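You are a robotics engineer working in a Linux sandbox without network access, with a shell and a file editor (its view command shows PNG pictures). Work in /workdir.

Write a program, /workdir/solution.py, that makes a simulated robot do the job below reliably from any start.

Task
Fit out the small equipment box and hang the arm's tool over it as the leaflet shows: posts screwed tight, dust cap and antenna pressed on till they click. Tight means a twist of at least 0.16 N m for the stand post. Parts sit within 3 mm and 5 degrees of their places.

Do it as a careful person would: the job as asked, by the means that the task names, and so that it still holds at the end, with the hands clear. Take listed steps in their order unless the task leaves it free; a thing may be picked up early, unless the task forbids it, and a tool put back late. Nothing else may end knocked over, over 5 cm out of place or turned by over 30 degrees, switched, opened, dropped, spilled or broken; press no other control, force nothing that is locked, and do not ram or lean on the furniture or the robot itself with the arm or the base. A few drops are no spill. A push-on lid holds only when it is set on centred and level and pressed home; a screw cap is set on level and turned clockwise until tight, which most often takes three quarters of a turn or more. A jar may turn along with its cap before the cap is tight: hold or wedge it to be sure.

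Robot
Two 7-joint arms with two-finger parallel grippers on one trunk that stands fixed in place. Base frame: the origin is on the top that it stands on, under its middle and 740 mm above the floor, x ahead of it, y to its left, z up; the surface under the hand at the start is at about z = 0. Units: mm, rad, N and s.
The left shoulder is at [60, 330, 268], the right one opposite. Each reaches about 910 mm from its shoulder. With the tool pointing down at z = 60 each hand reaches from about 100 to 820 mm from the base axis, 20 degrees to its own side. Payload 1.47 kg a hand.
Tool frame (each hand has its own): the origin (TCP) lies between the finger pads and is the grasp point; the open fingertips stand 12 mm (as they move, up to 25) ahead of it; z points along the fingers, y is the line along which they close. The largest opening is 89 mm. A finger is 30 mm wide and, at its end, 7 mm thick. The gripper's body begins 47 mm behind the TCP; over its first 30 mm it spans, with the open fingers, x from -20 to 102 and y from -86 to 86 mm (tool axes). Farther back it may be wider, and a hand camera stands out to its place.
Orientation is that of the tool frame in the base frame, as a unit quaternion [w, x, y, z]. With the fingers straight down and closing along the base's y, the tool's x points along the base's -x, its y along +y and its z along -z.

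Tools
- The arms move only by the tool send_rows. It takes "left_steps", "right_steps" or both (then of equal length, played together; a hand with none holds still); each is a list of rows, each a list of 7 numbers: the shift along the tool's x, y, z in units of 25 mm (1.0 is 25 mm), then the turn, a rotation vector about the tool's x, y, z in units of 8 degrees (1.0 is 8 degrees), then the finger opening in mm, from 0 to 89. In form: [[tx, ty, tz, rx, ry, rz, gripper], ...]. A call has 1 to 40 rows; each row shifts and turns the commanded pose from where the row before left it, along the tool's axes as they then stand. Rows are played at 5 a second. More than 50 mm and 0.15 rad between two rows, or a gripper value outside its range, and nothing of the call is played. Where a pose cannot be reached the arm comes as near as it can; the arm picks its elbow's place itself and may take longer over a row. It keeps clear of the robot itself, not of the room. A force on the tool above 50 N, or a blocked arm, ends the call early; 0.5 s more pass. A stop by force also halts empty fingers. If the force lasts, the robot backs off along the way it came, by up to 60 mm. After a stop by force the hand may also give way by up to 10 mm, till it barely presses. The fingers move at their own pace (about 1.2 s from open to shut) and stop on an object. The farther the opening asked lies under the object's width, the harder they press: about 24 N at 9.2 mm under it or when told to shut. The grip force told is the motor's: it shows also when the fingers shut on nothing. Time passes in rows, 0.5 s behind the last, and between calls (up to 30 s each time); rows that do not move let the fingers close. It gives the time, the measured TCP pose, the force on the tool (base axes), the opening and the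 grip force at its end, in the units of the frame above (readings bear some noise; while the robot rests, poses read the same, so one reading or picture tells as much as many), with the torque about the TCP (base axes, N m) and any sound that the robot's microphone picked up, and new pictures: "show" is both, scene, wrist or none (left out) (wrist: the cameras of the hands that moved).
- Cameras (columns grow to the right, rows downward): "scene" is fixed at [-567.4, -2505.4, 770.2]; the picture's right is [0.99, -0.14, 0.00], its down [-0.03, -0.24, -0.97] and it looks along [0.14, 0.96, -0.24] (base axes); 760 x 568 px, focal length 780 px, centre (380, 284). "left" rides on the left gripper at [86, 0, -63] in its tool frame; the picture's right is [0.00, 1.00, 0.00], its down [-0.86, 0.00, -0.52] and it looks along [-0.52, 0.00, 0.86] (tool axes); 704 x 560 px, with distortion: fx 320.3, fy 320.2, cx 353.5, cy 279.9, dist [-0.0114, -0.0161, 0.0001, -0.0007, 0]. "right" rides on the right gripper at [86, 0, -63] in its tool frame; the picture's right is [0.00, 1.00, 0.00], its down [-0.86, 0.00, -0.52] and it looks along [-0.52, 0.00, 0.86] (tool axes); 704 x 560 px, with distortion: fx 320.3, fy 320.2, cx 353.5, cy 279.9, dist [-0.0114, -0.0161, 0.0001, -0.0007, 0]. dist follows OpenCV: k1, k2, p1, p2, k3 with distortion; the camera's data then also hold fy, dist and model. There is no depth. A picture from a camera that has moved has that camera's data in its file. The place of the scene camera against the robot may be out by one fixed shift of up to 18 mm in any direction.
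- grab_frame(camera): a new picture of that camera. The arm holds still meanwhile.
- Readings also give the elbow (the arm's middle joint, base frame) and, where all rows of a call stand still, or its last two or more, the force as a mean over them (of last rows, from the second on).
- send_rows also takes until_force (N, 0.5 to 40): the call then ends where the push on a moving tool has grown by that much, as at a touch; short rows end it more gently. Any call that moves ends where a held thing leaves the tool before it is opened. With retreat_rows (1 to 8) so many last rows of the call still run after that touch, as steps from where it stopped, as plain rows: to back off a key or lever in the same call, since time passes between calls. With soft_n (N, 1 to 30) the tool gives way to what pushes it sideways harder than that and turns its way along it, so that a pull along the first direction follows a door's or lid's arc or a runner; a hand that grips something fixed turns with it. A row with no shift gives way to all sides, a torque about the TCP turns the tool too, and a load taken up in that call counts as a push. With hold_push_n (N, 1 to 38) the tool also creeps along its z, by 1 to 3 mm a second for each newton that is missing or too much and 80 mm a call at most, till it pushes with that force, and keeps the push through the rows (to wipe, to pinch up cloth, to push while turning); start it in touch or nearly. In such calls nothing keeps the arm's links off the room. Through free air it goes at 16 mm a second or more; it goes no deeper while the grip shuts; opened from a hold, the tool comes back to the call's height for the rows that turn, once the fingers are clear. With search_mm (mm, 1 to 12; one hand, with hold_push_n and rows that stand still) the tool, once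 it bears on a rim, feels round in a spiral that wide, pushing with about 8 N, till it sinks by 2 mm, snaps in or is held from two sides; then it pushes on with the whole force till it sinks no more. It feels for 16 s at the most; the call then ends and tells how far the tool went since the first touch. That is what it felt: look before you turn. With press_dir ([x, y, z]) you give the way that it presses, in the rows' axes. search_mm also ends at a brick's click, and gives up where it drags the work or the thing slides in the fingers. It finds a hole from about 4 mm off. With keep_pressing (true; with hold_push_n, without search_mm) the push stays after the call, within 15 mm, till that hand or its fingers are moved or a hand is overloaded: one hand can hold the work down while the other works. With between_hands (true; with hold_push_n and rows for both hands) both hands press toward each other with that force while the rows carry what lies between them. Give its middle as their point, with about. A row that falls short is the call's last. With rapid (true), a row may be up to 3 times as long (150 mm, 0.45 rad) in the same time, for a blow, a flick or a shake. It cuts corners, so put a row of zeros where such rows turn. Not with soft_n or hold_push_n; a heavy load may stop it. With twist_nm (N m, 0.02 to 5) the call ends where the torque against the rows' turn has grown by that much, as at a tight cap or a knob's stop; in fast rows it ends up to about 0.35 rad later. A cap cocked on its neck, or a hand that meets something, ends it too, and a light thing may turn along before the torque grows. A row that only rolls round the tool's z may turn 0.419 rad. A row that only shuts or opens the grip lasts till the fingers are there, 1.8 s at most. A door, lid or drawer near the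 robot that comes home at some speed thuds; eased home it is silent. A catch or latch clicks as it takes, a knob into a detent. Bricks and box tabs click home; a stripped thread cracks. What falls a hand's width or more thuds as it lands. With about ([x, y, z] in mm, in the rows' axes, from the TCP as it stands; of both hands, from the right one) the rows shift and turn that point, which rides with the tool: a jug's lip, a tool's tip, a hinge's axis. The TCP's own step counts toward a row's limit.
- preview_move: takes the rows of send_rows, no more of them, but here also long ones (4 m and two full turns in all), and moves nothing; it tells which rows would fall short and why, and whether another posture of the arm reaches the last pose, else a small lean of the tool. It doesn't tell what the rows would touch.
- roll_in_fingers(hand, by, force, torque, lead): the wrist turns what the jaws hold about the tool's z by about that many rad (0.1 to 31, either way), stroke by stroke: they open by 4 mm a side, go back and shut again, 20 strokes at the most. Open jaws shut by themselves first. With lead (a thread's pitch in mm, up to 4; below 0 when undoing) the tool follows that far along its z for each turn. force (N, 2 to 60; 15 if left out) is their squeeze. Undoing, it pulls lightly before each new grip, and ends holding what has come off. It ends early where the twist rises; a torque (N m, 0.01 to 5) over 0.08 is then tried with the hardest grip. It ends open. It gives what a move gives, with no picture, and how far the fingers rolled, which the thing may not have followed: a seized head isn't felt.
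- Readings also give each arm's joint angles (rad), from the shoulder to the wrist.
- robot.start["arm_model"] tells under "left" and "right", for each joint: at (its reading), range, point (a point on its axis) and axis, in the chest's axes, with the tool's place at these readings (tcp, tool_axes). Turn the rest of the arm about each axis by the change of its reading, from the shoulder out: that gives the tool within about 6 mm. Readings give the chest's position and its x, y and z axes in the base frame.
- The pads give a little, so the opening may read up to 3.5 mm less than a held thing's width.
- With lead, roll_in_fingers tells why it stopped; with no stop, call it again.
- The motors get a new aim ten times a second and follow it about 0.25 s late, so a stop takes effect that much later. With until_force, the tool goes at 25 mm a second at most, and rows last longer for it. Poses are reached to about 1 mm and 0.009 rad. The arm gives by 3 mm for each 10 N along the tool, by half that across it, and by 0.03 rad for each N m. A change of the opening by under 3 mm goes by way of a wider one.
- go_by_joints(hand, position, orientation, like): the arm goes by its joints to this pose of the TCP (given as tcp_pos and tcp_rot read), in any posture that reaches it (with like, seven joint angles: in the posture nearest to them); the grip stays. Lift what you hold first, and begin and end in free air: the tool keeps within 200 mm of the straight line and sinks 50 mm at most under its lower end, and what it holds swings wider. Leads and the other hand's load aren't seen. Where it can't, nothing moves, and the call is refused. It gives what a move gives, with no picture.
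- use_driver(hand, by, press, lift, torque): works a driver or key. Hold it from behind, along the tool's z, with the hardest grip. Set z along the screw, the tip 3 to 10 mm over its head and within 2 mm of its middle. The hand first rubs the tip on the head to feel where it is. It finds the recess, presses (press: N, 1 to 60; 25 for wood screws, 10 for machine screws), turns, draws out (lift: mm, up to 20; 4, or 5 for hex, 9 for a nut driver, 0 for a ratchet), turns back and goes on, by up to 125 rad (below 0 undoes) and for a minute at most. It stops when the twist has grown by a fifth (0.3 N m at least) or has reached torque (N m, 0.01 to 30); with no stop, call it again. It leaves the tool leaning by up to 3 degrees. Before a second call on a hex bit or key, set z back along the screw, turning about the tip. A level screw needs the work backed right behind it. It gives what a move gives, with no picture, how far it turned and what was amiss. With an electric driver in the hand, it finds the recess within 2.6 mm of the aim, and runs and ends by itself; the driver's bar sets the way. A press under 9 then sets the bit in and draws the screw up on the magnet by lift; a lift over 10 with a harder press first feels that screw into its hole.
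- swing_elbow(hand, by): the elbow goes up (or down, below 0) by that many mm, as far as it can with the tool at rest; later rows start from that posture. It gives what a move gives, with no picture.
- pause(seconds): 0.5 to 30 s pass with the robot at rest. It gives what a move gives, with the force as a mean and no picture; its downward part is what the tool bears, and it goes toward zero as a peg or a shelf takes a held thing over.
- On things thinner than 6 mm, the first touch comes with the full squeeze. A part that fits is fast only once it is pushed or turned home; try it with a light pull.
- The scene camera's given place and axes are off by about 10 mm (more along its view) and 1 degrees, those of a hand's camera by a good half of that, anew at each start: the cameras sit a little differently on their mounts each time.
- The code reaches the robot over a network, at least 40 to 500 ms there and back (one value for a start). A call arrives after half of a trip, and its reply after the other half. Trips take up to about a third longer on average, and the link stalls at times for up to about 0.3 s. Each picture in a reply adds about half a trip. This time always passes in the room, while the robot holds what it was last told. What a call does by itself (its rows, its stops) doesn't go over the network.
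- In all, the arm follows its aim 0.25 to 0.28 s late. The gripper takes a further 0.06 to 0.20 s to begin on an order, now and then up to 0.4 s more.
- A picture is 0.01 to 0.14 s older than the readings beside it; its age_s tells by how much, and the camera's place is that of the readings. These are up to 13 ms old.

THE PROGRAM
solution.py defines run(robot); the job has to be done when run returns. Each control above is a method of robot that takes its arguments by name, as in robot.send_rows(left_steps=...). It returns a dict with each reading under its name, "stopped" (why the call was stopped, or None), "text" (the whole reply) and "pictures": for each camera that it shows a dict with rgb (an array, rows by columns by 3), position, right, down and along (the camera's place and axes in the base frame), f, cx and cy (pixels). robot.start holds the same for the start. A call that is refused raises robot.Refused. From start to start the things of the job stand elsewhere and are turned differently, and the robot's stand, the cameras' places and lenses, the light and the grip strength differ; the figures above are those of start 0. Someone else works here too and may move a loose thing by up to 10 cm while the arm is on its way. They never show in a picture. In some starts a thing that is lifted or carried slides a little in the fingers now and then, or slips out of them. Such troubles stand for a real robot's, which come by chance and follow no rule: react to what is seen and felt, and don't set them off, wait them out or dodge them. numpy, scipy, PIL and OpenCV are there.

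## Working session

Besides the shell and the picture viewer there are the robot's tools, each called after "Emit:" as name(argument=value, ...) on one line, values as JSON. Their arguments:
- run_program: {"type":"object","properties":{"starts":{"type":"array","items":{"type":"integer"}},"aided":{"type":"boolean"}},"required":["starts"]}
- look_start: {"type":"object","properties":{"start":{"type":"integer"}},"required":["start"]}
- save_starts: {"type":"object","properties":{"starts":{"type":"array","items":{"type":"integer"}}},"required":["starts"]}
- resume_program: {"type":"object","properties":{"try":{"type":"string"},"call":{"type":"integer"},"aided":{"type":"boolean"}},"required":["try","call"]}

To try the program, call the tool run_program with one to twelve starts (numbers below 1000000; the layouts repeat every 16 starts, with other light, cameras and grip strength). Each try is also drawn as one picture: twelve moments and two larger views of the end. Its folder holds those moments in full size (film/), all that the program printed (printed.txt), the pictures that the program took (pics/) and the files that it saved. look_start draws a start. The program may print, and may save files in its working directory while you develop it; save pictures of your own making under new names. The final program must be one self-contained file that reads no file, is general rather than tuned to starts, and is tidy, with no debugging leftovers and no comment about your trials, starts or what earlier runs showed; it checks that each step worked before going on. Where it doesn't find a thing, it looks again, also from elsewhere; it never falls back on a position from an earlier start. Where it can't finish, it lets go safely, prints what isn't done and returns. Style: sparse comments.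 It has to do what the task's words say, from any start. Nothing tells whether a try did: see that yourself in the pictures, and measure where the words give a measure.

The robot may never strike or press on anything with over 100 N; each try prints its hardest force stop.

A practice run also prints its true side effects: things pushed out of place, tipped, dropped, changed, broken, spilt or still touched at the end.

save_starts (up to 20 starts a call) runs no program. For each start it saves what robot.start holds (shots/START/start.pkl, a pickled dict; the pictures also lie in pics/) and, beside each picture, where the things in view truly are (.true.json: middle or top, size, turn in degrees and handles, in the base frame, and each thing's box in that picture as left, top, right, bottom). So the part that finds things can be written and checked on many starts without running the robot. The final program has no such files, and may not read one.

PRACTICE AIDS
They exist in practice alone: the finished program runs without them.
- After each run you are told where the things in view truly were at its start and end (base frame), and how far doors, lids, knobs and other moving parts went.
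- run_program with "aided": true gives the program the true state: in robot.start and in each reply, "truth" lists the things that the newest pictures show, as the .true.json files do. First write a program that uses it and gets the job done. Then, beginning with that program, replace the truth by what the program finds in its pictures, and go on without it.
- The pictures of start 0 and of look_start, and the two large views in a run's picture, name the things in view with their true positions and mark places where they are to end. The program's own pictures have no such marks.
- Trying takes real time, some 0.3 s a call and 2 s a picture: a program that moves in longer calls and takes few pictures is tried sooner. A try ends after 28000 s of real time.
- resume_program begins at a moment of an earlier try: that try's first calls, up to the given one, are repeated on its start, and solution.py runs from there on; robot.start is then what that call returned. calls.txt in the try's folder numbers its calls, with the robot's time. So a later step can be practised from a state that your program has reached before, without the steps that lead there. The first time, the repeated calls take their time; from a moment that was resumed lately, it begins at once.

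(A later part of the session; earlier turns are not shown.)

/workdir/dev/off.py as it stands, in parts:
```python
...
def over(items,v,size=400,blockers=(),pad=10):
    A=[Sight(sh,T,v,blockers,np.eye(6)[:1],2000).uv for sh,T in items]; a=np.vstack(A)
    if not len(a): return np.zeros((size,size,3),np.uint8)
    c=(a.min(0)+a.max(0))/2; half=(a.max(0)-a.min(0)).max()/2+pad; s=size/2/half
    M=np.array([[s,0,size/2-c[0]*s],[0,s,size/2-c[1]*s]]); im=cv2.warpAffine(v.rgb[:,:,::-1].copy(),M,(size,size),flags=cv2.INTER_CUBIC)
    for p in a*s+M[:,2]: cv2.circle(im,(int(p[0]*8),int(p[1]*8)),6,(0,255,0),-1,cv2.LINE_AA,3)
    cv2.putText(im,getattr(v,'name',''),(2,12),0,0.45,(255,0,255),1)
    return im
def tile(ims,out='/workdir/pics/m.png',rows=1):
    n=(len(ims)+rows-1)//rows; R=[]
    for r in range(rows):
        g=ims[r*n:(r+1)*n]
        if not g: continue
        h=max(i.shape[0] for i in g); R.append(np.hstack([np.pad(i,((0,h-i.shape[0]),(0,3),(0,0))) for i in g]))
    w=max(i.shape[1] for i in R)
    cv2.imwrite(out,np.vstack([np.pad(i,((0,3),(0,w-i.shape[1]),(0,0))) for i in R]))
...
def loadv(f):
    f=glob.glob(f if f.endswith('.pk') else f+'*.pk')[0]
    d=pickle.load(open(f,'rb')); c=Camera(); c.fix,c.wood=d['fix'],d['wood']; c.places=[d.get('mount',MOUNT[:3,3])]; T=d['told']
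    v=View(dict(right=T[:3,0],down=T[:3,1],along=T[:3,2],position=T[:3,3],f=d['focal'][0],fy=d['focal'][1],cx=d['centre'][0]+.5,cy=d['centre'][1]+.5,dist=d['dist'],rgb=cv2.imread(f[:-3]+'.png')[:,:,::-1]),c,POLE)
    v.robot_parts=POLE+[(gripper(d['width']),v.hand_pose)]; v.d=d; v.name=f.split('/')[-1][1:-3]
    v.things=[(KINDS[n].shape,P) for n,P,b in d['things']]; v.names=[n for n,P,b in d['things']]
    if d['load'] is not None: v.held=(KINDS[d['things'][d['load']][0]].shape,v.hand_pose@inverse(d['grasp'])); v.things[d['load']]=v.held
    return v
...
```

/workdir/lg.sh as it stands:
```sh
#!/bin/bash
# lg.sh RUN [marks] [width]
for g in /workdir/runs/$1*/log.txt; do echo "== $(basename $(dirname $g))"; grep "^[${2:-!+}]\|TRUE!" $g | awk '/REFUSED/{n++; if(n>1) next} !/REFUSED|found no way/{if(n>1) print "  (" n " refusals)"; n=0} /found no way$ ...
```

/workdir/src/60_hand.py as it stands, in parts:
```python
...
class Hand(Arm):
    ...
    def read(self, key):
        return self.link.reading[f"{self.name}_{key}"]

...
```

View /workdir/pics/m.png

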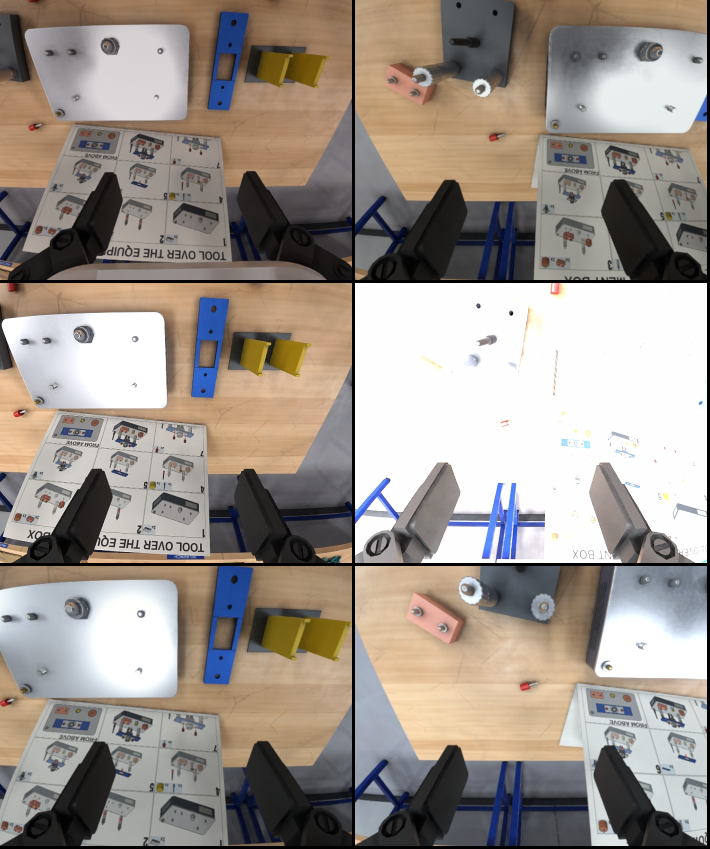

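```bash
cd /workdir; for s in 64 66 67 68 69 71 72 74 75 77 79; do echo "== $s"; awk '/^\+ carry/{c=$3" "$4} /^! .*inhand/{print c, $0}' runs/030_start$s/log.txt | cut -c1-150 | head -14; done
```

```text
== 64
post (462.1 ! 036r inhand 0.47 (was 0.32) (-2.1 0.4 2.8)/-0.0 TRUE!(3 0.1 1.2) tilt105
post (462.1 ! 037r inhand 0.55 (was 0.39) (0.7 -0.2 -2.2)/-0.0 true(0.7 0.2 0.5)
antenna (402.3 ! 064r inhand 0.85 (was 0.66) (1.4 -0.4 -2.5)/0.0 true(-0.5 -0.7 -2) tilt1
tool (325.9 ! 140r inhand 0.64 (was 0.46) (-1.3 0.2 0.2)/-1.5 true(0.4 0.5 -0.5) y90 tilt1
pin (259.3 ! 145r inhand 0.67 (was 0.46) (-0.4 0.3 0.2)/-2.4 true(0 -1.2 1.2)
== 66
post (480.8 ! 024r inhand 0.65 (was 0.50) (-1.6 0.2 2.5)/0.9 true(0.6 1.5 1.1)
post (480.1 ! 031r inhand 0.47 (was 0.35) (0.7 0.1 7.8)/0.5 TRUE!(-1.3 0.3 -3.9) tilt1
post (480.1 ! 032r inhand 0.77 (was 0.50) (0.1 -0.2 23.7)/-0.0 true(0.2 0.8 -0.2)
post (395.4 ! 040r inhand 0.60 (was 0.45) (-1.7 0 3.6)/1.0 TRUE!(1.3 2.3 1.3)
round nest ! 045l inhand 0.55 (was 0.02) (0.7 0.3 3.3)/0.0 true(-0.5 -0.1 -0.8)
antenna (430.6 ! 062r inhand 0.53 (was 0.03) (5.5 0.1 23.6)/0.0 TRUE!(-1.9 -4.9 -15.8)
antenna (430.6 ! 065r inhand 0.72 (was 0.33) (-5 0.1 2.9)/-0.0 TRUE!(-2.7 -1.2 -10.9) tilt2
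antenna (430.6 ! 067r inhand 0.74 (was 0.39) (-4.2 -0.5 2.7)/-0.0 TRUE!(-0.1 0.3 -6.1) tilt4
antenna (516.1 ! 071r inhand 0.59 (was 0.41) (-5.3 -0.2 3.4)/4.7 TRUE!(2.3 5.6 3.5) tilt1
antenna (429.6 ! 081r inhand 0.45 (was 0.29) (-7 -1 -2.8)/2.1 TRUE!(2.6 7 -3.1) tilt1
bridge (415.9 ! 097l inhand 0.73 (was 0.02) (0.5 0.2 9.2)/12.0 true(0.1 -0.8 0.3) y-90 tilt12
== 67
cap (250.8 ! 073r inhand 0.74 (was 0.53) (-0.3 -0.4 0)/4.1 true(-0.9 -0.3 0.8) tilt180
cap (250.8 ! 074r inhand 0.86 (was 0.73) (-1.6 -0.1 1.3)/-0.0 TRUE!(-3.4 0.7 0.8) tilt89
== 68
antenna (376.9 ! 065r inhand 0.74 (was 0.24) (-7.9 -0.6 -6)/14.2 TRUE!(5.9 5.4 -4.9) tilt1
antenna (376.9 ! 068r inhand 0.56 (was 0.19) (-5.6 1.2 -3.8)/0.0 TRUE!(8.1 -7.3 -10.6) tilt15
antenna (376.9 ! 070r inhand 0.74 (was 0.14) (1.5 -1.7 5.4)/5.1 TRUE!(11.8 -0.7 -3.3) tilt12
antenna (550.1 ! 079r inhand 0.66 (was 0.22) (-3.6 -0.3 2.2)/0.0 true(1.2 -0.1 1.2) tilt93
antenna (550.1 ! 080r inhand 0.71 (was 0.44) (-3.5 0.3 3.9)/-2.9 TRUE!(3.2 -4.5 4.3)
== 69
post (363.5 ! 017l inhand 0.46 (was 0.35) (-1.8 0.4 0)/0.0 true(0.9 -0.4 0.7) tilt1
round nest ! 035r inhand 0.56 (was 0.33) (-0.5 -0.1 -0.1)/-1.4 true(0.7 0.4 -0.5) tilt1
== 71
post (437.1 ! 017r inhand 0.68 (was 0.52) (-1.6 0.1 0.8)/0.0 true(1.4 0.6 0.6)
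post (446.1 ! 029r inhand 0.64 (was 0.49) (-3.7 -0.2 3.2)/1.7 TRUE!(3.8 1.4 2.8)
antenna (345.4 ! 060r inhand 0.70 (was 0.29) (-4.5 -0.6 3.5)/-0.0 TRUE!(3.4 0.2 2.6) tilt93
antenna (345.4 ! 061r inhand 0.69 (was 0.51) (-4.6 -0.4 5.1)/-4.0 TRUE!(5.9 -7.2 6.2) tilt1
cap (194.3 ! 082l inhand 0.64 (was 0.51) (-0.1 0 -0.8)/-3.6 true(1.2 -0.1 -1) tilt180
== 72
post (403.8 ! 024r inhand 0.48 (was 0.30) (-0.6 0.3 7.4)/-0.0 TRUE!(0.1 1 -11.2)
post (403.8 ! 025r inhand 0.58 (was 0.45) (0.9 -0.1 10.6)/-0.0 true(0.2 0.3 -1.3)
post (378.4 ! 038r inhand 0.67 (was 0.53) (-1.7 0.1 0.7)/0.0 true(2 -0.3 0.5) tilt1
tool (216.6 ! 108l inhand 0.67 (was 0.12) (1 0.4 0.6)/0.2 true(-0.4 0.1 0.1) y86
pin (484.5 ! 120l inhand 0.73 (was 0.24) (-2.4 0.4 0.9)/-0.0 true(0.2 0.1 -0.6)
pin (484.5 ! 121l inhand -0.02 (was -0.02) (0 0 0)/0.0 true(-0.1 -0.7 -0.6)
== 74
cap (404.9 ! 082l inhand 0.87 (was 0.67) (-2.4 0.3 3.9)/7.1 TRUE!(0.6 3.2 2.9) tilt90
cap (483.2 ! 086l inhand 0.72 (was 0.09) (0.8 -0.2 -1.9)/0.0 true(0.5 -0.6 -1.5) tilt90
== 75
post (345.9 ! 024l inhand 0.50 (was 0.27) (-1.2 -0.6 1.9)/-0.0 true(0.6 -2 0.5)
round nest ! 049r inhand 0.54 (was 0.06) (-0.5 -0.2 4.8)/0.0 true(0.4 0.6 -0.4) tilt1
antenna (330.7 ! 073l inhand 0.70 (was 0.57) (-0.2 -0.3 -4.3)/4.1 TRUE!(0.5 -2 -4.2) tilt1
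antenna (330.7 ! 074l inhand 0.63 (was 0.50) (-2.3 0 4.2)/-0.0 TRUE!(2.7 -4 0.2) tilt4
== 77
post (238 ! 024l inhand 0.56 (was 0.24) (-0.6 0.5 6.6)/-0.0 true(1 0.6 0)
post (262.7 ! 029r inhand 0.55 (was 0.41) (-2.4 0.2 1.5)/-0.8 true(1.6 -1.4 1.2) tilt90
post (283 ! 044r inhand 0.49 (was 0.29) (-3.7 0.4 -0.7)/-5.3 TRUE!(-3 -3.4 2.8) tilt90
post (338.4 ! 049l inhand 0.62 (was 0.28) (-1.4 0.5 4)/0.0 true(1.3 -0.6 0.5)
antenna (177.8 ! 082l inhand 0.81 (was 0.45) (-1.1 0.3 -4.4)/3.9 TRUE!(0.8 0.1 -3.5)
tool (443 ! 125l inhand 0.66 (was 0.03) (-27.8 0.7 12.7)/-38.5 true(0.9 0.8 0) y-133 tilt44
tool (382.5 ! 133l inhand 0.70 (was 0.02) (-28.8 0.6 6.6)/-34.2 true(0 1.2 0.1) y-111 tilt48
tool (382.5 ! 134l inhand 0.72 (was 0.11) (12.5 -0.3 0.6)/13.2 true(0.9 0.4 -0.1) y-134 tilt21
pin (431.2 ! 162l inhand 0.77 (was 0.66) (-0.5 0 -0.1)/-2.2 true(-0.4 0.6 1.2)
== 79
```

```bash
cd /workdir; ./lg.sh 030_start66 '!+' 170 70; grep -n "" runs/030_start68/log.txt | awk '/carry antenna/{f=1} f&&n++<32' | cut -c1-170
```

```text
== 030_start66
+ carry post (481.2 -249.4 26) y-89 l0 right tilt 0 w26 cost 0.0+0.1+0.4   #51 cpu 52
! 016r refit post 0.36 by (-0.2 0.1 0) true(0 0.4 0.5)
+ INJECT post at (484.8 -250.3 273.2)
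! TROUBLE Trouble the post slipped out of the fingers
! locate post [0.61] (480.8 -248.7 26) y-89 l0 peg block true(0.2 0.7 0.5) 0s
+ carry post (480.8 -248.7 26) y-89 l0 right tilt 0 w26 cost 0.0+0.1+0.4   #74 cpu 53
! 023r refit post 0.37 by (0.1 -0.2 0) true(0.1 0.7 0.5)
! 024r inhand 0.65 (was 0.50) (-1.6 0.2 2.5)/0.9 true(0.6 1.5 1.1)
+ carry post (480.1 -169.6 26) y-89 l0 right tilt 0 w26 cost 0.0+0.0+0.0   #98 cpu 55
! #118 send r t272 (396.5 -24.6 184.2) F(-0.3 0.3 0.5) w25.6 {'hold_push_n': 10, 'search_mm': 4} the right tool went since the first touch: [0.9, 1.0, -1.0] stopped in ro
! TROUBLE Changed the post did not go in
! 031r inhand 0.47 (was 0.35) (0.7 0.1 7.8)/0.5 TRUE!(-1.3 0.3 -3.9) tilt1
! 032r inhand 0.77 (was 0.50) (0.1 -0.2 23.7)/-0.0 true(0.2 0.8 -0.2)
! TROUBLE Changed the post or its seat has shifted
! #125 go_b r t280 (396.9 -23.3 250.6) F(-0.4 0 0.5) w0.0  stopped (right hand): the held thing left the tool; the commanded pose is now the measured one
! TROUBLE Trouble the post slipped out of the fingers
! locate post [0.01, 0.61] (395.4 -25.3 76.4) y-90 l0 box true(0.2 0.3 -1.9) 0s
+ carry post (395.4 -25.3 76.4) y-90 l0 right tilt 0 w26 cost 0.0+0.1+0.0   #137 cpu 58
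! 040r inhand 0.60 (was 0.45) (-1.7 0 3.6)/1.0 TRUE!(1.3 2.3 1.3)
+ carry round nest (505.7 353.7 0) y0 l0 left tilt 0 w50 cost 0.0+0.1+1.2   #161 cpu 60
! 045l inhand 0.55 (was 0.02) (0.7 0.3 3.3)/0.0 true(-0.5 -0.1 -0.8)
+ carry oblong nest (208.5 36.4 0) y127 l0 right tilt 0 w77 cost 3.3+1.9+0.4   #187 cpu 63
+ INJECT oblong nest at (202.5 31.6 127.3)
! #201 send r t529 (220.1 24.5 133.3) F(1 0.5 -0.3) w88.7  heard: thud
! TROUBLE Trouble the oblong nest slipped out of the fingers
! locate oblong nest [0.06, 0.69] (211.4 29 0) y125 l0  true(0.6 1 0) y-55 5s
+ carry oblong nest (211.4 29 0) y125 l0 right tilt 0 w77 cost 3.3+2.2+0.4   #216 cpu 70
+ carry antenna (430.6 -210.1 26) y-89 l0 right tilt 0 w10 cost 0.0+0.2+0.1   #239 cpu 73
! 062r inhand 0.53 (was 0.03) (5.5 0.1 23.6)/0.0 TRUE!(-1.9 -4.9 -15.8)
! TROUBLE Changed the antenna or its seat has shifted
- 063r inhand 0.65 (was 0.65) (0 0 0)/0.0 TRUE!(-5.6 -2.2 -16.2)
- 064r inhand 0.60 (was 0.60) (0 0 0)/-0.0 TRUE!(-5.1 -2.7 -15.9)
! #262 send r t642 (427.3 -76.1 202.4) F(-0.2 -0.8 8.3) w8.1 {'hold_push_n': 10, 'search_mm': 4} the right tool went since the first touch: [1.1, -0.1, -2.0]
! TROUBLE Changed the antenna did not go in
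! 065r inhand 0.72 (was 0.33) (-5 0.1 2.9)/-0.0 TRUE!(-2.7 -1.2 -10.9) tilt2
- 066r inhand 0.67 (was 0.67) (0 0 0)/-0.0 TRUE!(-2 -0.9 -10.7) tilt2
! #271 send r t668 (432 -74.8 200.1) F(-0.6 0.9 7.8) w8.2 {'hold_push_n': 10, 'search_mm': 4} the right tool went since the first touch: [1.1, -0.8, -2.2]
! TROUBLE Changed the antenna did not go in
! TROUBLE Trouble the antenna does not go in
! 067r inhand 0.74 (was 0.39) (-4.2 -0.5 2.7)/-0.0 TRUE!(-0.1 0.3 -6.1) tilt4
! 068r refit antenna 0.71 by (-3.9 0.8 0) true(0.9 0.2 0.2)
+ carry antenna (516.1 -399.2 0) y0 l0 right tilt 0 w10 cost 0.0+0.0+0.1   #279 cpu 77
! 071r inhand 0.59 (was 0.41) (-5.3 -0.2 3.4)/4.7 TRUE!(2.3 5.6 3.5) tilt1
- 072r inhand 0.50 (was 0.49) (0 0 0)/-0.0 TRUE!(1.8 6.2 3.5) tilt5
! TROUBLE Trouble the antenna is not fast
! locate antenna [0.65] (429.6 -73.9 77.8) y-105 l0 box true(0.4 0.8 -0.5) 0s
+ carry antenna (429.6 -73.9 77.8) y-105 l0 right tilt 0 w10 cost 0.0+0.1+0.1   #314 cpu 80
! 081r inhand 0.45 (was 0.29) (-7 -1 -2.8)/2.1 TRUE!(2.6 7 -3.1) tilt1
! #335 send r t771 (429.8 -73.3 155.3) F(-2.1 -2.6 1.4) w10.3 {'hold_push_n': 10, 'search_mm': 4} the right tool went since the first touch: [-2.8, -6.8, -9.7] heard: sna
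+ carry cap (130.3 99.8 0) y0 l0 right tilt 0 w25 cost 0.0+0.3+0.7   #338 cpu 82
+ carry bridge (403.6 267.5 0) y176 l0 left tilt 0 w74 cost 4.0+0.3+0.1   #365 cpu 84
+ INJECT bridge at (470.7 262.3 241.1)
! #379 send l t835 (471.1 229.2 243.6) F(-0.3 -0.1 -0.3) w86.3  heard: thud
! TROUBLE Trouble the bridge slipped out of the fingers
! locate bridge [0.11, 0.83] (415.9 262.3 0) y14 l0  true(0.1 0.7 0) y14 1s
+ carry bridge (415.9 262.3 0) y14 l0 left tilt 0 w56 cost 3.0+0.9+0.1   #392 cpu 87
! 097l inhand 0.73 (was 0.02) (0.5 0.2 9.2)/12.0 true(0.1 -0.8 0.3) y-90 tilt12
! TROUBLE Changed the bridge or its seat has shifted
! #419 send l t892 (395.1 15.9 200.2) F(0.4 0.6 -2) w56.2 {'hold_push_n': 10, 'search_mm': 4} the left tool went since the first touch: [-1.1, 0.6, -14.5] stopped in row 
+ carry tool (94.8 213.6 0) y139 l0 left tilt 15 w43 cost 2.5+2.8+0.3   #422 cpu 91
+ carry pin (385.1 -339.3 8) y-34 l90 right tilt 90 w16 cost 4.0+1.5+1.7   #447 cpu 94
! 108r confirm box True by (-0.3 1.9 0) true(0.4 -0.9 0) y-90
+ carry pin (270.2 -238.8 8) y-157 l90 left tilt 90 w16 cost 4.0+2.7+0.8   #473 cpu 96
+ OPEN []
+ END sim 1039s real 1528s cpu 101s calls 510 pics 119
274:+ carry antenna (376.9 -214.3 26) y-112 l0 right tilt 0 w10 cost 0.0+0.5+0.0   #254 cpu 118
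275:. #255 send r t551 (390.2 -520.1 400.6) F(-0.1 -0.3 0.8) w20.1 
276:. #256 go_b l t553 (390.5 520.6 400) F(0 0.3 0.1) w53.7 
277:. #257 go_b r t556 (376.6 -214 185.1) F(-0.9 -0.1 0.1) w20.1 
278:. 063r confirm peg block True by (0 0 0) true(0.1 0.3 0.5) y-113
279:- 063r refit antenna 0.64 by (-0.5 0 0) true(0.7 0.3 0.3)
280:. #259 send r t559 (376.2 -212.6 137.1) F(0 0.4 -0.3) w20.1 
281:. 064r confirm peg block True by (0 0 0) true(0.1 0.3 0.5) y-113
282:- 064r refit antenna 0.61 by (0.1 -0.2 0) true(0.6 0.5 0.3)
283:. #261 send r t560 (377.5 -214.3 119.5) F(-0.5 0.9 -0.1) w20.1 
284:. #262 send r t561 (377 -215.3 104.5) F(0.5 0.4 0.5) w20.1 
285:. #263 send r t563 (377 -215.2 104.7) F(0.2 0.4 0.3) w10.2 
286:. #264 send r t566 (376.2 -215.7 164) F(-0.1 0.2 -0.4) w10.2 
287:. #265 go_b r t567 (430.5 -23.1 210.3) F(-0.3 0 -0.2) w10.2 
288:! 065r inhand 0.74 (was 0.24) (-7.9 -0.6 -6)/14.2 TRUE!(5.9 5.4 -4.9) tilt1
289:. 065r confirm box True by (0 0.1 0) true(-0.1 0.3 0) y-90
290:! TROUBLE Changed the antenna or its seat has shifted
291:. #267 go_b r t570 (434 -29 204.7) F(1 -1.1 -0.3) w10.2 
292:. #268 go_b r t571 (440 -33.3 201) F(0.3 -0.8 -0.7) w10.2 
293:- 066r inhand 0.74 (was 0.74) (0 0 0)/0.0 TRUE!(4.2 -5.6 -7.5) tilt14
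294:. 066r confirm box True by (-0.1 0 0) true(0 0.3 0) y-90
295:. #270 send r t574 (439.7 -32.9 171) F(0.6 -1.2 0.5) w10.2 
296:- 067r inhand 0.73 (was 0.73) (0 0 0)/-0.0 TRUE!(4.6 -4.9 -6.6) tilt14
297:. 067r confirm box True by (-0.1 0 0) true(0 0.3 0) y-90
298:. #272 send r t575 (439.7 -33 164.9) F(-0.3 0.8 -0.7) w10.2 
299:- #273 send r t576 (440.1 -32.8 163.8) F(0.1 -0.8 -0.2) w10.2  TOUCH
300:- #274 send r t578 (441.2 -32.2 163.5) F(0.2 -1.2 8) w10.4 {'hold_push_n': 9}
301:! #275 send r t588 (443.9 -36.8 152.6) F(-0.2 0.2 1.5) w10.4 {'hold_push_n': 10, 'search_mm': 4} the right tool went since the first touch: [2.6, -4.5, -10.6] stopped
302:. #276 send r t590 (443.6 -36.8 201.6) F(-0.4 -0.3 -0.8) w10.4 
303:! TROUBLE Changed the antenna did not go in
304:. #277 go_b r t591 (439.2 -32.6 201.2) F(-0.2 -0.5 0.3) w10.4 
305:! 068r inhand 0.56 (was 0.19) (-5.6 1.2 -3.8)/0.0 TRUE!(8.1 -7.3 -10.6) tilt15
```

```bash
cd /workdir; export OMP_NUM_THREADS=1 OPENBLAS_NUM_THREADS=1; cat > /tmp/a.py <<'E'
exec(open('/workdir/dev/off.py').read())
ims=[]
for r,n in ((66,31),(66,32),(66,62),(66,65),(68,65),(68,68),(71,61),(75,73),(75,74),(71,29)):
    v=loadv(f'/workdir/runs/030_start{r}/v{n:03d}'); v.name=f'{r} {n}'
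    ims.append(over([v.held],v,300,pad=50))
tile(ims,rows=2)
E
python /tmp/a.py; cat dev/thand.py
```

```text
exec(open('/workdir/dev/dim2.py').read())
for _f in sorted(glob.glob('/workdir/src/[6-8]*.py')): exec(compile(open(_f).read(),_f,'exec'))
import types,collections
rs=np.random.default_rng(1); out=collections.defaultdict(list); S=Scout(types.SimpleNamespace(hands=[]))
for r in sys.argv[1:]:
  for v in runviews(r):
    if v.d['load'] is None: continue
    n=v.names[v.d['load']]; sh,T=v.held; m=apply(T,sh.middle); tr=[t for t in v.d['truth'] or [] if t['name'].endswith(n)]
    if not tr: continue
    t=min(tr,key=lambda t:np.linalg.norm(t['centre']-m))
    if np.linalg.norm(t['centre']-m)>1.7 or abs(t['tilt']-lean(T))>1.2 or lean(T)>20: continue
    H=v.hand_pose
    for mode in (0,1,2,3):
        a=rs.uniform(0,6.3); d=H[:3,:3]@np.array([math.cos(a),0,math.sin(a)])*rs.uniform(2,8)*(mode>0)
        P=nudged(T,np.r_[d,H[:3,1]*rs.choice([-1,1])*(rs.uniform(3,9) if mode<3 else rs.uniform(12,50))*(mode>1)],apply(H,(0,0,15)))
        th=Thing(KINDS[n]); th.put(P); h=types.SimpleNamespace(load=th,grasp=Grasp(inverse(P)@H,v.d['width'],0),taken_at=v.d.get('taken_at',H))
        s=S.refit_load(h,v); Q=H@inverse(h.grasp.pose); tip=(0,0,sh.middle[2]-sh.half[2]); e=apply(Q,tip)-apply(T,tip)
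        if mode<2 and np.hypot(*e[:2])>3: print(r,v.name,n,mode,e,round(s,2),round(match(sh,T,[v],[])[0],2),t['yaw'],heading(T[:3,0]))
        out[n,mode].append((np.hypot(*e[:2]),abs(e[2]),gap(Q,T)[1],s))
for n in HOLDS:
    print(f'{n:12}',*[f"n{len(a)} xy {np.median(a[:,0]):.1f}/{a[:,0].max():.0f} bad{(a[:,0]>3).sum()} z{a[:,1].max():.0f} a{a[:,2].max():.0f} s{a[:,3].min():.2f} |" for a in (np.array(out[n,m]) for m in range(4)) if len(a)])
```

View /workdir/pics/m.png

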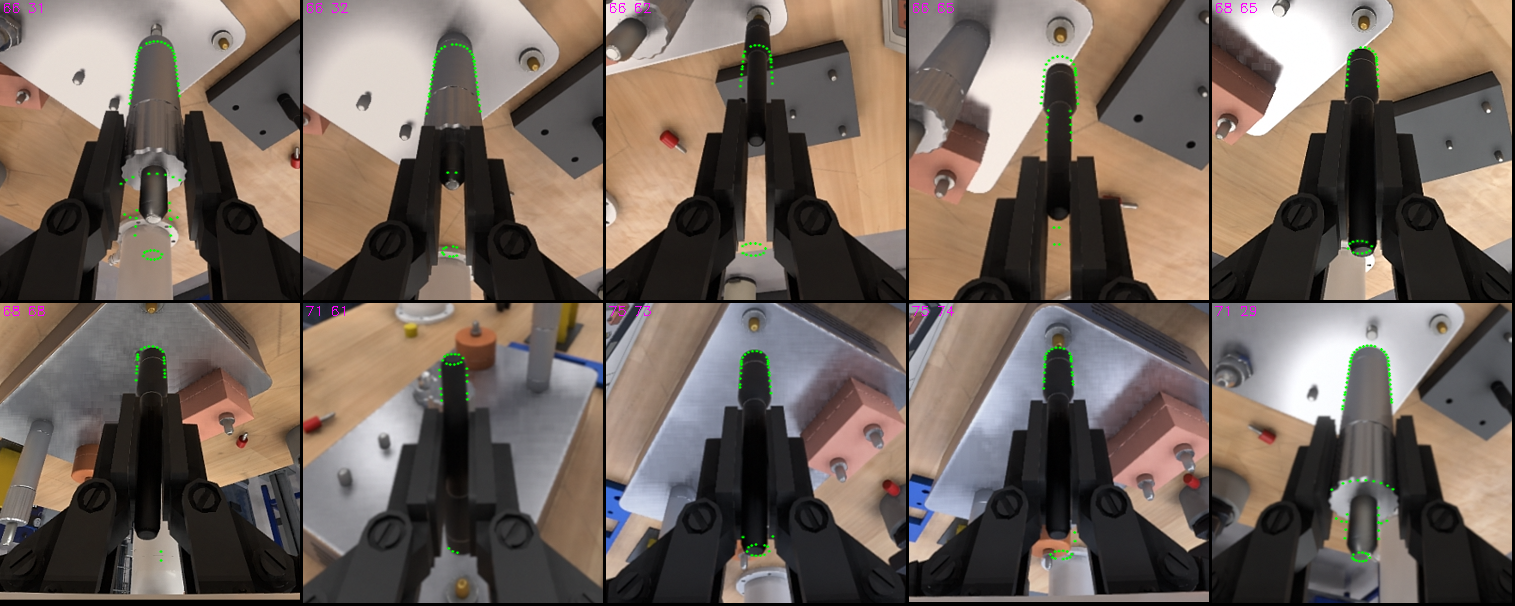

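```bash
cd /workdir; for s in 71 72 74 75 79; do ./lg.sh 030_start$s '!+' 135 200 | grep -v "inhand\|slipped out\|heard: thud\|seat has shifted" | awk '/^\+ carry/{c=$0; next} {if(c!="" && $0 !~ /INJECT/) print c; c=""; print}' | head -34; done
```

```text
== 030_start71
+ carry post (437.1 -291.7 26) y-96 l0 right tilt 0 w26 cost 0.0+0.2+0.2   #51 cpu 47
! 016r refit post 0.35 by (0.1 -0.1 0) true(-0.4 0.4 0.5)
+ INJECT post at (445.7 -211.5 204.5)
! locate post [0.53] (446.1 -212 26) y-96 l0 peg block true(-0.1 0 0.5) 0s
+ carry oblong nest (203.7 -211 0) y41 l0 right tilt 15 w77 cost 3.5+5.6+1.4  flip #147 cpu 57
! #159 send r t390 (202.3 -209.2 81.3) F(0.7 0.3 0.5) w0.2  stopped in row 4 (right hand): the held thing left the tool; the commanded 
! locate oblong nest [0.06, 0.64] (204.4 -209.4 0) y40 l0  true(0.6 0.4 0) y40 3s
+ INJECT oblong nest at (270.4 -200 209.2)
! locate oblong nest [0.1, 0.2, 0.17, 0.67] (332.8 -244.7 68.3) y142 l140 peg block true(0.2 0 0.3) y142 tilt139 11s
! TROUBLE Hopeless the oblong nest could not be fitted
! SKIP oblong nest the oblong nest could not be fitted
+ INJECT antenna at (395.7 -245.6 218.6)
! locate antenna [0.08, 0.13, 0.69] (345.4 -387.1 11) y102 l94  true(0 0 -0.5) tilt93 1s
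! locate pin [0.56] (369.3 -420 8) y-135 l90  true(0.3 0.3 0) tilt90 1s
+ carry antenna (345.4 -387.1 11) y102 l94 right tilt 90 w10 cost 6.2+0.5+1.2   #232 cpu 96
! TROUBLE Trouble the antenna is not fast
! locate antenna [0.0, 0.07, 0.17, 0.54] (387.7 -174 9.5) y79 l94  true(0.6 0.5 0.9) tilt93 2s
! TROUBLE Hopeless the antenna could not be fitted
! SKIP antenna the antenna could not be fitted
+ carry cap (100.9 229.1 0) y0 l0 left tilt 30 w25 cost 7.0+4.2+0.3   #274 cpu 110
! 069l refit cap 0.57 by (0 2.1 0) true(1 -2.2 0)
- 070l refit cap 0.58 by (-0.3 0.3 0) TRUE!(1.3 -2.5 0)
+ INJECT cap at (118.9 198.3 107.7)
! locate cap [0.14, 0.79] (195.3 225.1 20.5) y-0 l176  true(0.3 -0.7 -0.5) tilt180 1s
+ carry cap (195.3 225.1 20.5) y-0 l176 left tilt 150 w25 cost 18.0+2.4+1.1 VIA (480 410 12.4) y0 l90  #298 cpu 128
! TROUBLE Changed the cap lies differently
+ carry cap (194.6 224.9 20.5) y-11 l176 left tilt 150 w25 cost 18.0+2.3+1.1 VIA (480 410 12.4) y0 l90  #308 cpu 144
! TROUBLE Changed the cap lies differently
+ INJECT pin at (362.1 -374.7 313.7)
! locate pin [0.0, 0.0, 0.6] (232.4 -230 8) y55 l90  true(0 0.7 0) tilt90 1s
+ carry pin (159.9 -25.5 8) y-12 l90 right tilt 90 w16 cost 4.0+4.6+0.7   #446 cpu 174
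! #473 send r t926 (406.1 -53.4 212.4) F(-3.1 7.2 4.7) w15.8 {'hold_push_n': 10, 'search_mm': 4} the right tool went since the first to
+ carry pin (232.4 -230 8) y55 l90 left tilt 90 w16 cost 4.0+4.2+0.7   #479 cpu 176
== 030_start72
+ INJECT post at (417.6 -267.5 185.5)
! locate post [0.01, 0.13, 0.09, 0.24, 0.1, 0.54] (378.6 -217.2 39.5) y18 l90 peg block true(0 0.6 -0.3) tilt90 4s
+ carry post (378.6 -217.1 39.5) y18 l90 right tilt 30 w26 cost 3.3+1.7+0.1 VIA (400 -440 0) y0 l0  #102 cpu 65
! locate antenna [0.67] (360.2 -235.9 26) y-80 l0 peg block true(-0.2 0.9 0.3) 0s
! TROUBLE Changed the antenna may have been moved
+ carry post (378.4 -216.2 39.5) y18 l90 right tilt 30 w26 cost 3.3+2.0+0.1 VIA (400 -440 0) y0 l0  #117 cpu 67
! 039r refit post 0.59 by (2.6 -1.3 0) true(-1.6 1.3 0.5)
+ INJECT round nest at (225.5 -86.5 212.5)
! locate round nest [0.04, 0.74] (203 -106 0) y0 l0  true(0 1 0) 0s
+ carry round nest (203 -106 0) y0 l0 left tilt 0 w50 cost 0.0+0.1+0.5   #194 cpu 73
! locate round nest [0.08, 0.13, 0.0, 0.15, 0.35, 0.09] (555.2 309.4 -4.2) y42 l28  TRUE!(-441.8 -564.8 5.5) tilt90 10s
! TROUBLE Hopeless the round nest could not be fitted
! SKIP round nest the round nest could not be fitted
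+ carry cap (131 98.7 0) y0 l0 right tilt 0 w25 cost 0.0+0.1+0.8   #271 cpu 94
! #285 go_b r t663 (223 70.2 131) F(1 0.6 0.1) w0.0  stopped (right hand): the held thing left the tool; the commanded pose is now the 
! #286 send r t664 (223 70.1 130.9) F(-1 -0.4 0) w0.0  stopped in row 1 (right hand): the held thing left the tool; the commanded pose 
! locate junk round nest [0.07, 0.27, 0.11, 0.13, 0.33, 0.12] (401.4 255.6 28.1) y-11 l141   8s
! locate cap [0.26, 0.75] (191.2 108.6 0) y0 l0  true(0.8 0.4 0) 0s
+ carry bridge (347.6 249.6 0) y-2 l0 right tilt 0 w56 cost 0.0+6.0+0.1   #325 cpu 106
! locate junk round nest [0.06, 0.1, 0.0, 0.21, 0.12, 0.08] LOST   8s
! locate junk round nest [0.04, 0.51] (134 -261.4 24) y-112 l89   6s
! TROUBLE Changed the junk round nest may have been moved
+ INJECT pin at (504.9 -185.4 210.5)
! #456 send l t975 (502.4 -169.2 261.3) F(-0.1 0.7 0.1) w0.0  left hand out of reach, approached as far as the arm can: row 3 (row 3: t
! locate pin [0.19, 0.12, 0.6] (484.5 -179.6 8) y119 l90  true(-0.1 0.9 0) tilt90 2s
+ carry pin (484.5 -179.6 8) y119 l90 left tilt 90 w16 cost 8.0+1.9+1.3   #467 cpu 136
! #494 send l t1068 (399.8 74.3 211) F(-10 7.5 9.4) w15.3 {'hold_push_n': 10, 'search_mm': 4} the left tool went since the first touch:
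! 122l seated pin False 0.24 (-1.8 1.6 15) TRUE!(2.9 0.6 -14.8)
+ carry pin (399.1 -400.3 8) y-0 l90 right tilt 90 w16 cost 4.0+0.6+1.6   #551 cpu 147
! 132r confirm tool True by (0.4 3.1 0) true(0.5 -0.9 -0.7) y90
! #577 send r t1222 (397.2 -52.6 212.2) F(-4.1 1.3 8.2) w15.6 {'hold_push_n': 10, 'search_mm': 4} the right tool went since the first t
! TROUBLE Hopeless skipped some
+ OPEN ['round nest']
== 030_start74
+ carry pin (496.3 -41.8 8) y-42 l90 right tilt 90 w6 cost 12.0+4.4+0.7 VIA (380 -480.5 8) y0 l90  #51 cpu 41
! 016r refit pin 0.56 by (-10.4 -56.7 0)/(0 0 5.6) TRUE!(3 -2.4 0) tilt90
! TROUBLE Changed the pin lies differently
+ carry pin (485.8 -98.1 8) y-33 l90 right tilt 90 w42 cost 12.2+2.1+0.5 VIA (380.5 -480 8) y90 l90  #57 cpu 48
! 017r refit pin 0.58 by (3.1 -2.6 0)/(0 0 1.1) true(-0.2 0.2 0) tilt90
! TROUBLE Changed the pin lies differently
+ INJECT pin at (501.8 -188.2 214.7)
! locate pin [0.58] (512 -193.1 8) y88 l90  true(0.5 -1 0) tilt90 1s
+ INJECT post at (431.2 -276.1 266.3)
! locate post [0.07, 0.18, 0.06, 0.47] (239.7 40.9 6.7) y4 l86  TRUE!(177.5 -175.7 76.6) 2s
+ INJECT post at (419.9 -197 185.4)
! locate post [0.03, 0.07, 0.05, 0.34, 0.13, 0.14, 0.53] (278.6 43.2 62) y-11 l112  TRUE!(102.1 -141.6 -26) tilt90 10s
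! TROUBLE Hopeless the post could not be fitted
! SKIP post the post could not be fitted
! TROUBLE Hopeless the post could not be fitted
! SKIP post the post could not be fitted
+ carry round nest (150.5 30.1 0) y0 l0 right tilt 0 w50 cost 0.0+0.3+0.0   #135 cpu 103
! locate junk post [-0.03, 0.04, 0.03, 0.5] (462 156.3 17.4) y2 l96   2s
! locate junk post [-0.03, 0.04, 0.03, 0.39, 0.16, 0.24, 0.57] (472.7 51.2 -4.9) y-8 l74   10s
! TROUBLE Changed the junk post may have been moved
+ INJECT round nest at (151.7 29.7 129.9)
! locate round nest [0.04, 0.75] (146.6 27.6 0) y0 l0  true(0.4 -0.6 0) 0s
+ INJECT antenna at (407.4 -187.2 191)
! locate junk post [0.05, 0.06, 0.05, 0.52] (431.1 -147.6 21.1) y-88 l93   2s
! locate junk post [0.05, 0.06, 0.05, 0.35, 0.14, 0.13, 0.42, 0.35] (560.4 -264.7 14.4) y-79 l89   16s
! locate antenna [0.15, 0.08, 0.51] (562.7 -273.6 21.3) y-78 l98  TRUE!(-103.6 100.3 62.5) 1s
! TROUBLE Hopeless the antenna could not be fitted
! SKIP antenna the antenna could not be fitted
+ INJECT cap at (500.8 407.4 88.2)
! locate cap [0.24, 0.77] (405.3 421.2 20.2) y83 l179  true(0.8 -1.2 -0.2) tilt180 1s
+ carry cap (405.3 421.2 20.2) y83 l179 left tilt 120 w25 cost 15.0+1.2+0.3 VIA (480 390 12.4) y0 l90  #274 cpu 170
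! TROUBLE Changed the cap lies differently
+ carry cap (405 420.3 20.2) y78 l179 left tilt 120 w25 cost 15.0+1.4+0.3 VIA (480 390 12.4) y0 l90  #280 cpu 185
== 030_start75
+ carry pin (138.9 -66.9 8) y77 l90 right tilt 90 w16 cost 4.0+3.4+0.4 VIA (380.5 -460 8) y90 l90  #51 cpu 51
! 016r refit pin 0.01 by (0 0 0) TRUE!(-3.7 -48.8 0) tilt90
! TROUBLE Trouble the pin is not where it was
! locate pin [0.62] (57.7 -18.7 8) y73 l90  true(1.8 -0.4 0) tilt90 1s
+ INJECT post at (353 -308.1 192.7)
! locate leaflet [0.55] (458.5 -91.4 0) y-93 l29  TRUE!(-41.1 1.8 34.5) y-92 2s
! locate post [0.04, 0.06, 0.52] (205.1 -36.5 19.1) y6 l80  TRUE!(134.7 141.7 102) 2s
! TROUBLE Hopeless the post could not be fitted
! SKIP post the post could not be fitted
+ carry round nest (125 18.3 0) y0 l0 right tilt 0 w50 cost 0.3+1.4+0.1   #123 cpu 99
! locate junk post [0.04, 0.1, 0.56] (414.6 53.9 8.3) y-1 l88   2s
! TROUBLE Changed the junk post may have been moved
+ INJECT round nest at (124.7 16.4 93)
! locate round nest [0.05, 0.72] (135.8 7 0) y0 l0  true(0.2 -1 0) 0s
+ INJECT oblong nest at (136.3 -145.8 125.8)
! locate oblong nest [0.05, 0.67] (128.9 -137.4 0) y9 l0  true(0.1 -0.6 0) y-171 4s
! locate pin [0.67] (54.4 -14.2 8) y77 l90  true(0.1 -0.9 0) tilt90 1s
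+ INJECT antenna at (322.7 -259.9 178.8)
! locate junk post [0.11, 0.05, 0.23, 0.2, 0.12, 0.41, 0.38] (377.4 -296.9 11.9) y92 l60   19s
! locate antenna [0.16, 0.09, 0.38, 0.09, 0.65] (330.7 -256.3 26) y-0 l0 peg block true(0.3 -0.7 0.3) 3s
! locate pin [0.23, 0.25, 0.29, 0.46] (249.6 -343.2 16.6) y-95 l71  TRUE!(-196.1 328.3 -8.4) tilt90 6s
+ carry cap (122.5 152.1 0) y0 l0 right tilt 15 w25 cost 2.0+2.1+0.6   #297 cpu 157
! TROUBLE Hopeless no posts
+ OPEN ['post', 'bridge', 'tool', 'pin', 'pin']
+ END sim 720s real 1130s cpu 159s calls 329 pics 80
== 030_start79
+ INJECT pin at (524.4 -100.7 187)
! locate pin [0.61] (439.3 -152.2 8) y-168 l90  true(-0.4 0.7 0) tilt90 1s
+ INJECT post at (275.9 -157.2 184.8)
! locate post [0.04, 0.04, 0.03, 0.47] (257.8 65.3 30.5) y-171 l103  TRUE!(62.2 -354.4 71.6) 1s
! locate pin [0.53] (226.9 -73.6 8) y-120 l90  true(-0.4 -0.2 0) tilt90 1s
+ carry post (310.6 -230.5 26) y-66 l0 left tilt 0 w26 cost 0.0+0.5+0.1   #127 cpu 62
! TROUBLE Hopeless the post could not be fitted
! SKIP post the post could not be fitted
+ carry oblong nest (210.2 42.4 0) y57 l0 left tilt 15 w45 cost 3.6+1.9+0.1   #179 cpu 76
! 043l refit oblong nest 0.62 by (-53.3 -23.5 0)/(0 0 6.1) true(0.1 0.1 0) y-117
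! locate junk post [0.02, 0.08, 0.54] (466.5 109 7.4) y-1 l88   2s
! TROUBLE Changed the junk post may have been moved
+ INJECT antenna at (317 -176.2 180.1)
! locate junk post [0.04, 0.05, 0.23, 0.18, 0.1, 0.45, 0.36] (550.1 -149.3 7.8) y-179 l86   16s
! locate antenna [0.07, 0.05, 0.58] (317.4 -171.4 0) y0 l0  true(0.6 0.4 0.2) 1s
+ INJECT cap at (163.3 92.4 103.5)
! locate cap [0.31, 0.74] (172.7 97 0) y0 l0  true(0.3 0 0) 0s
+ carry cap (172.7 97 0) y0 l0 right tilt 0 w25 cost 0.0+0.1+0.7   #294 cpu 104
! TROUBLE Hopeless no posts
+ OPEN ['post', 'bridge', 'tool', 'pin', 'pin']
+ END sim 697s real 973s cpu 105s calls 322 pics 77
```

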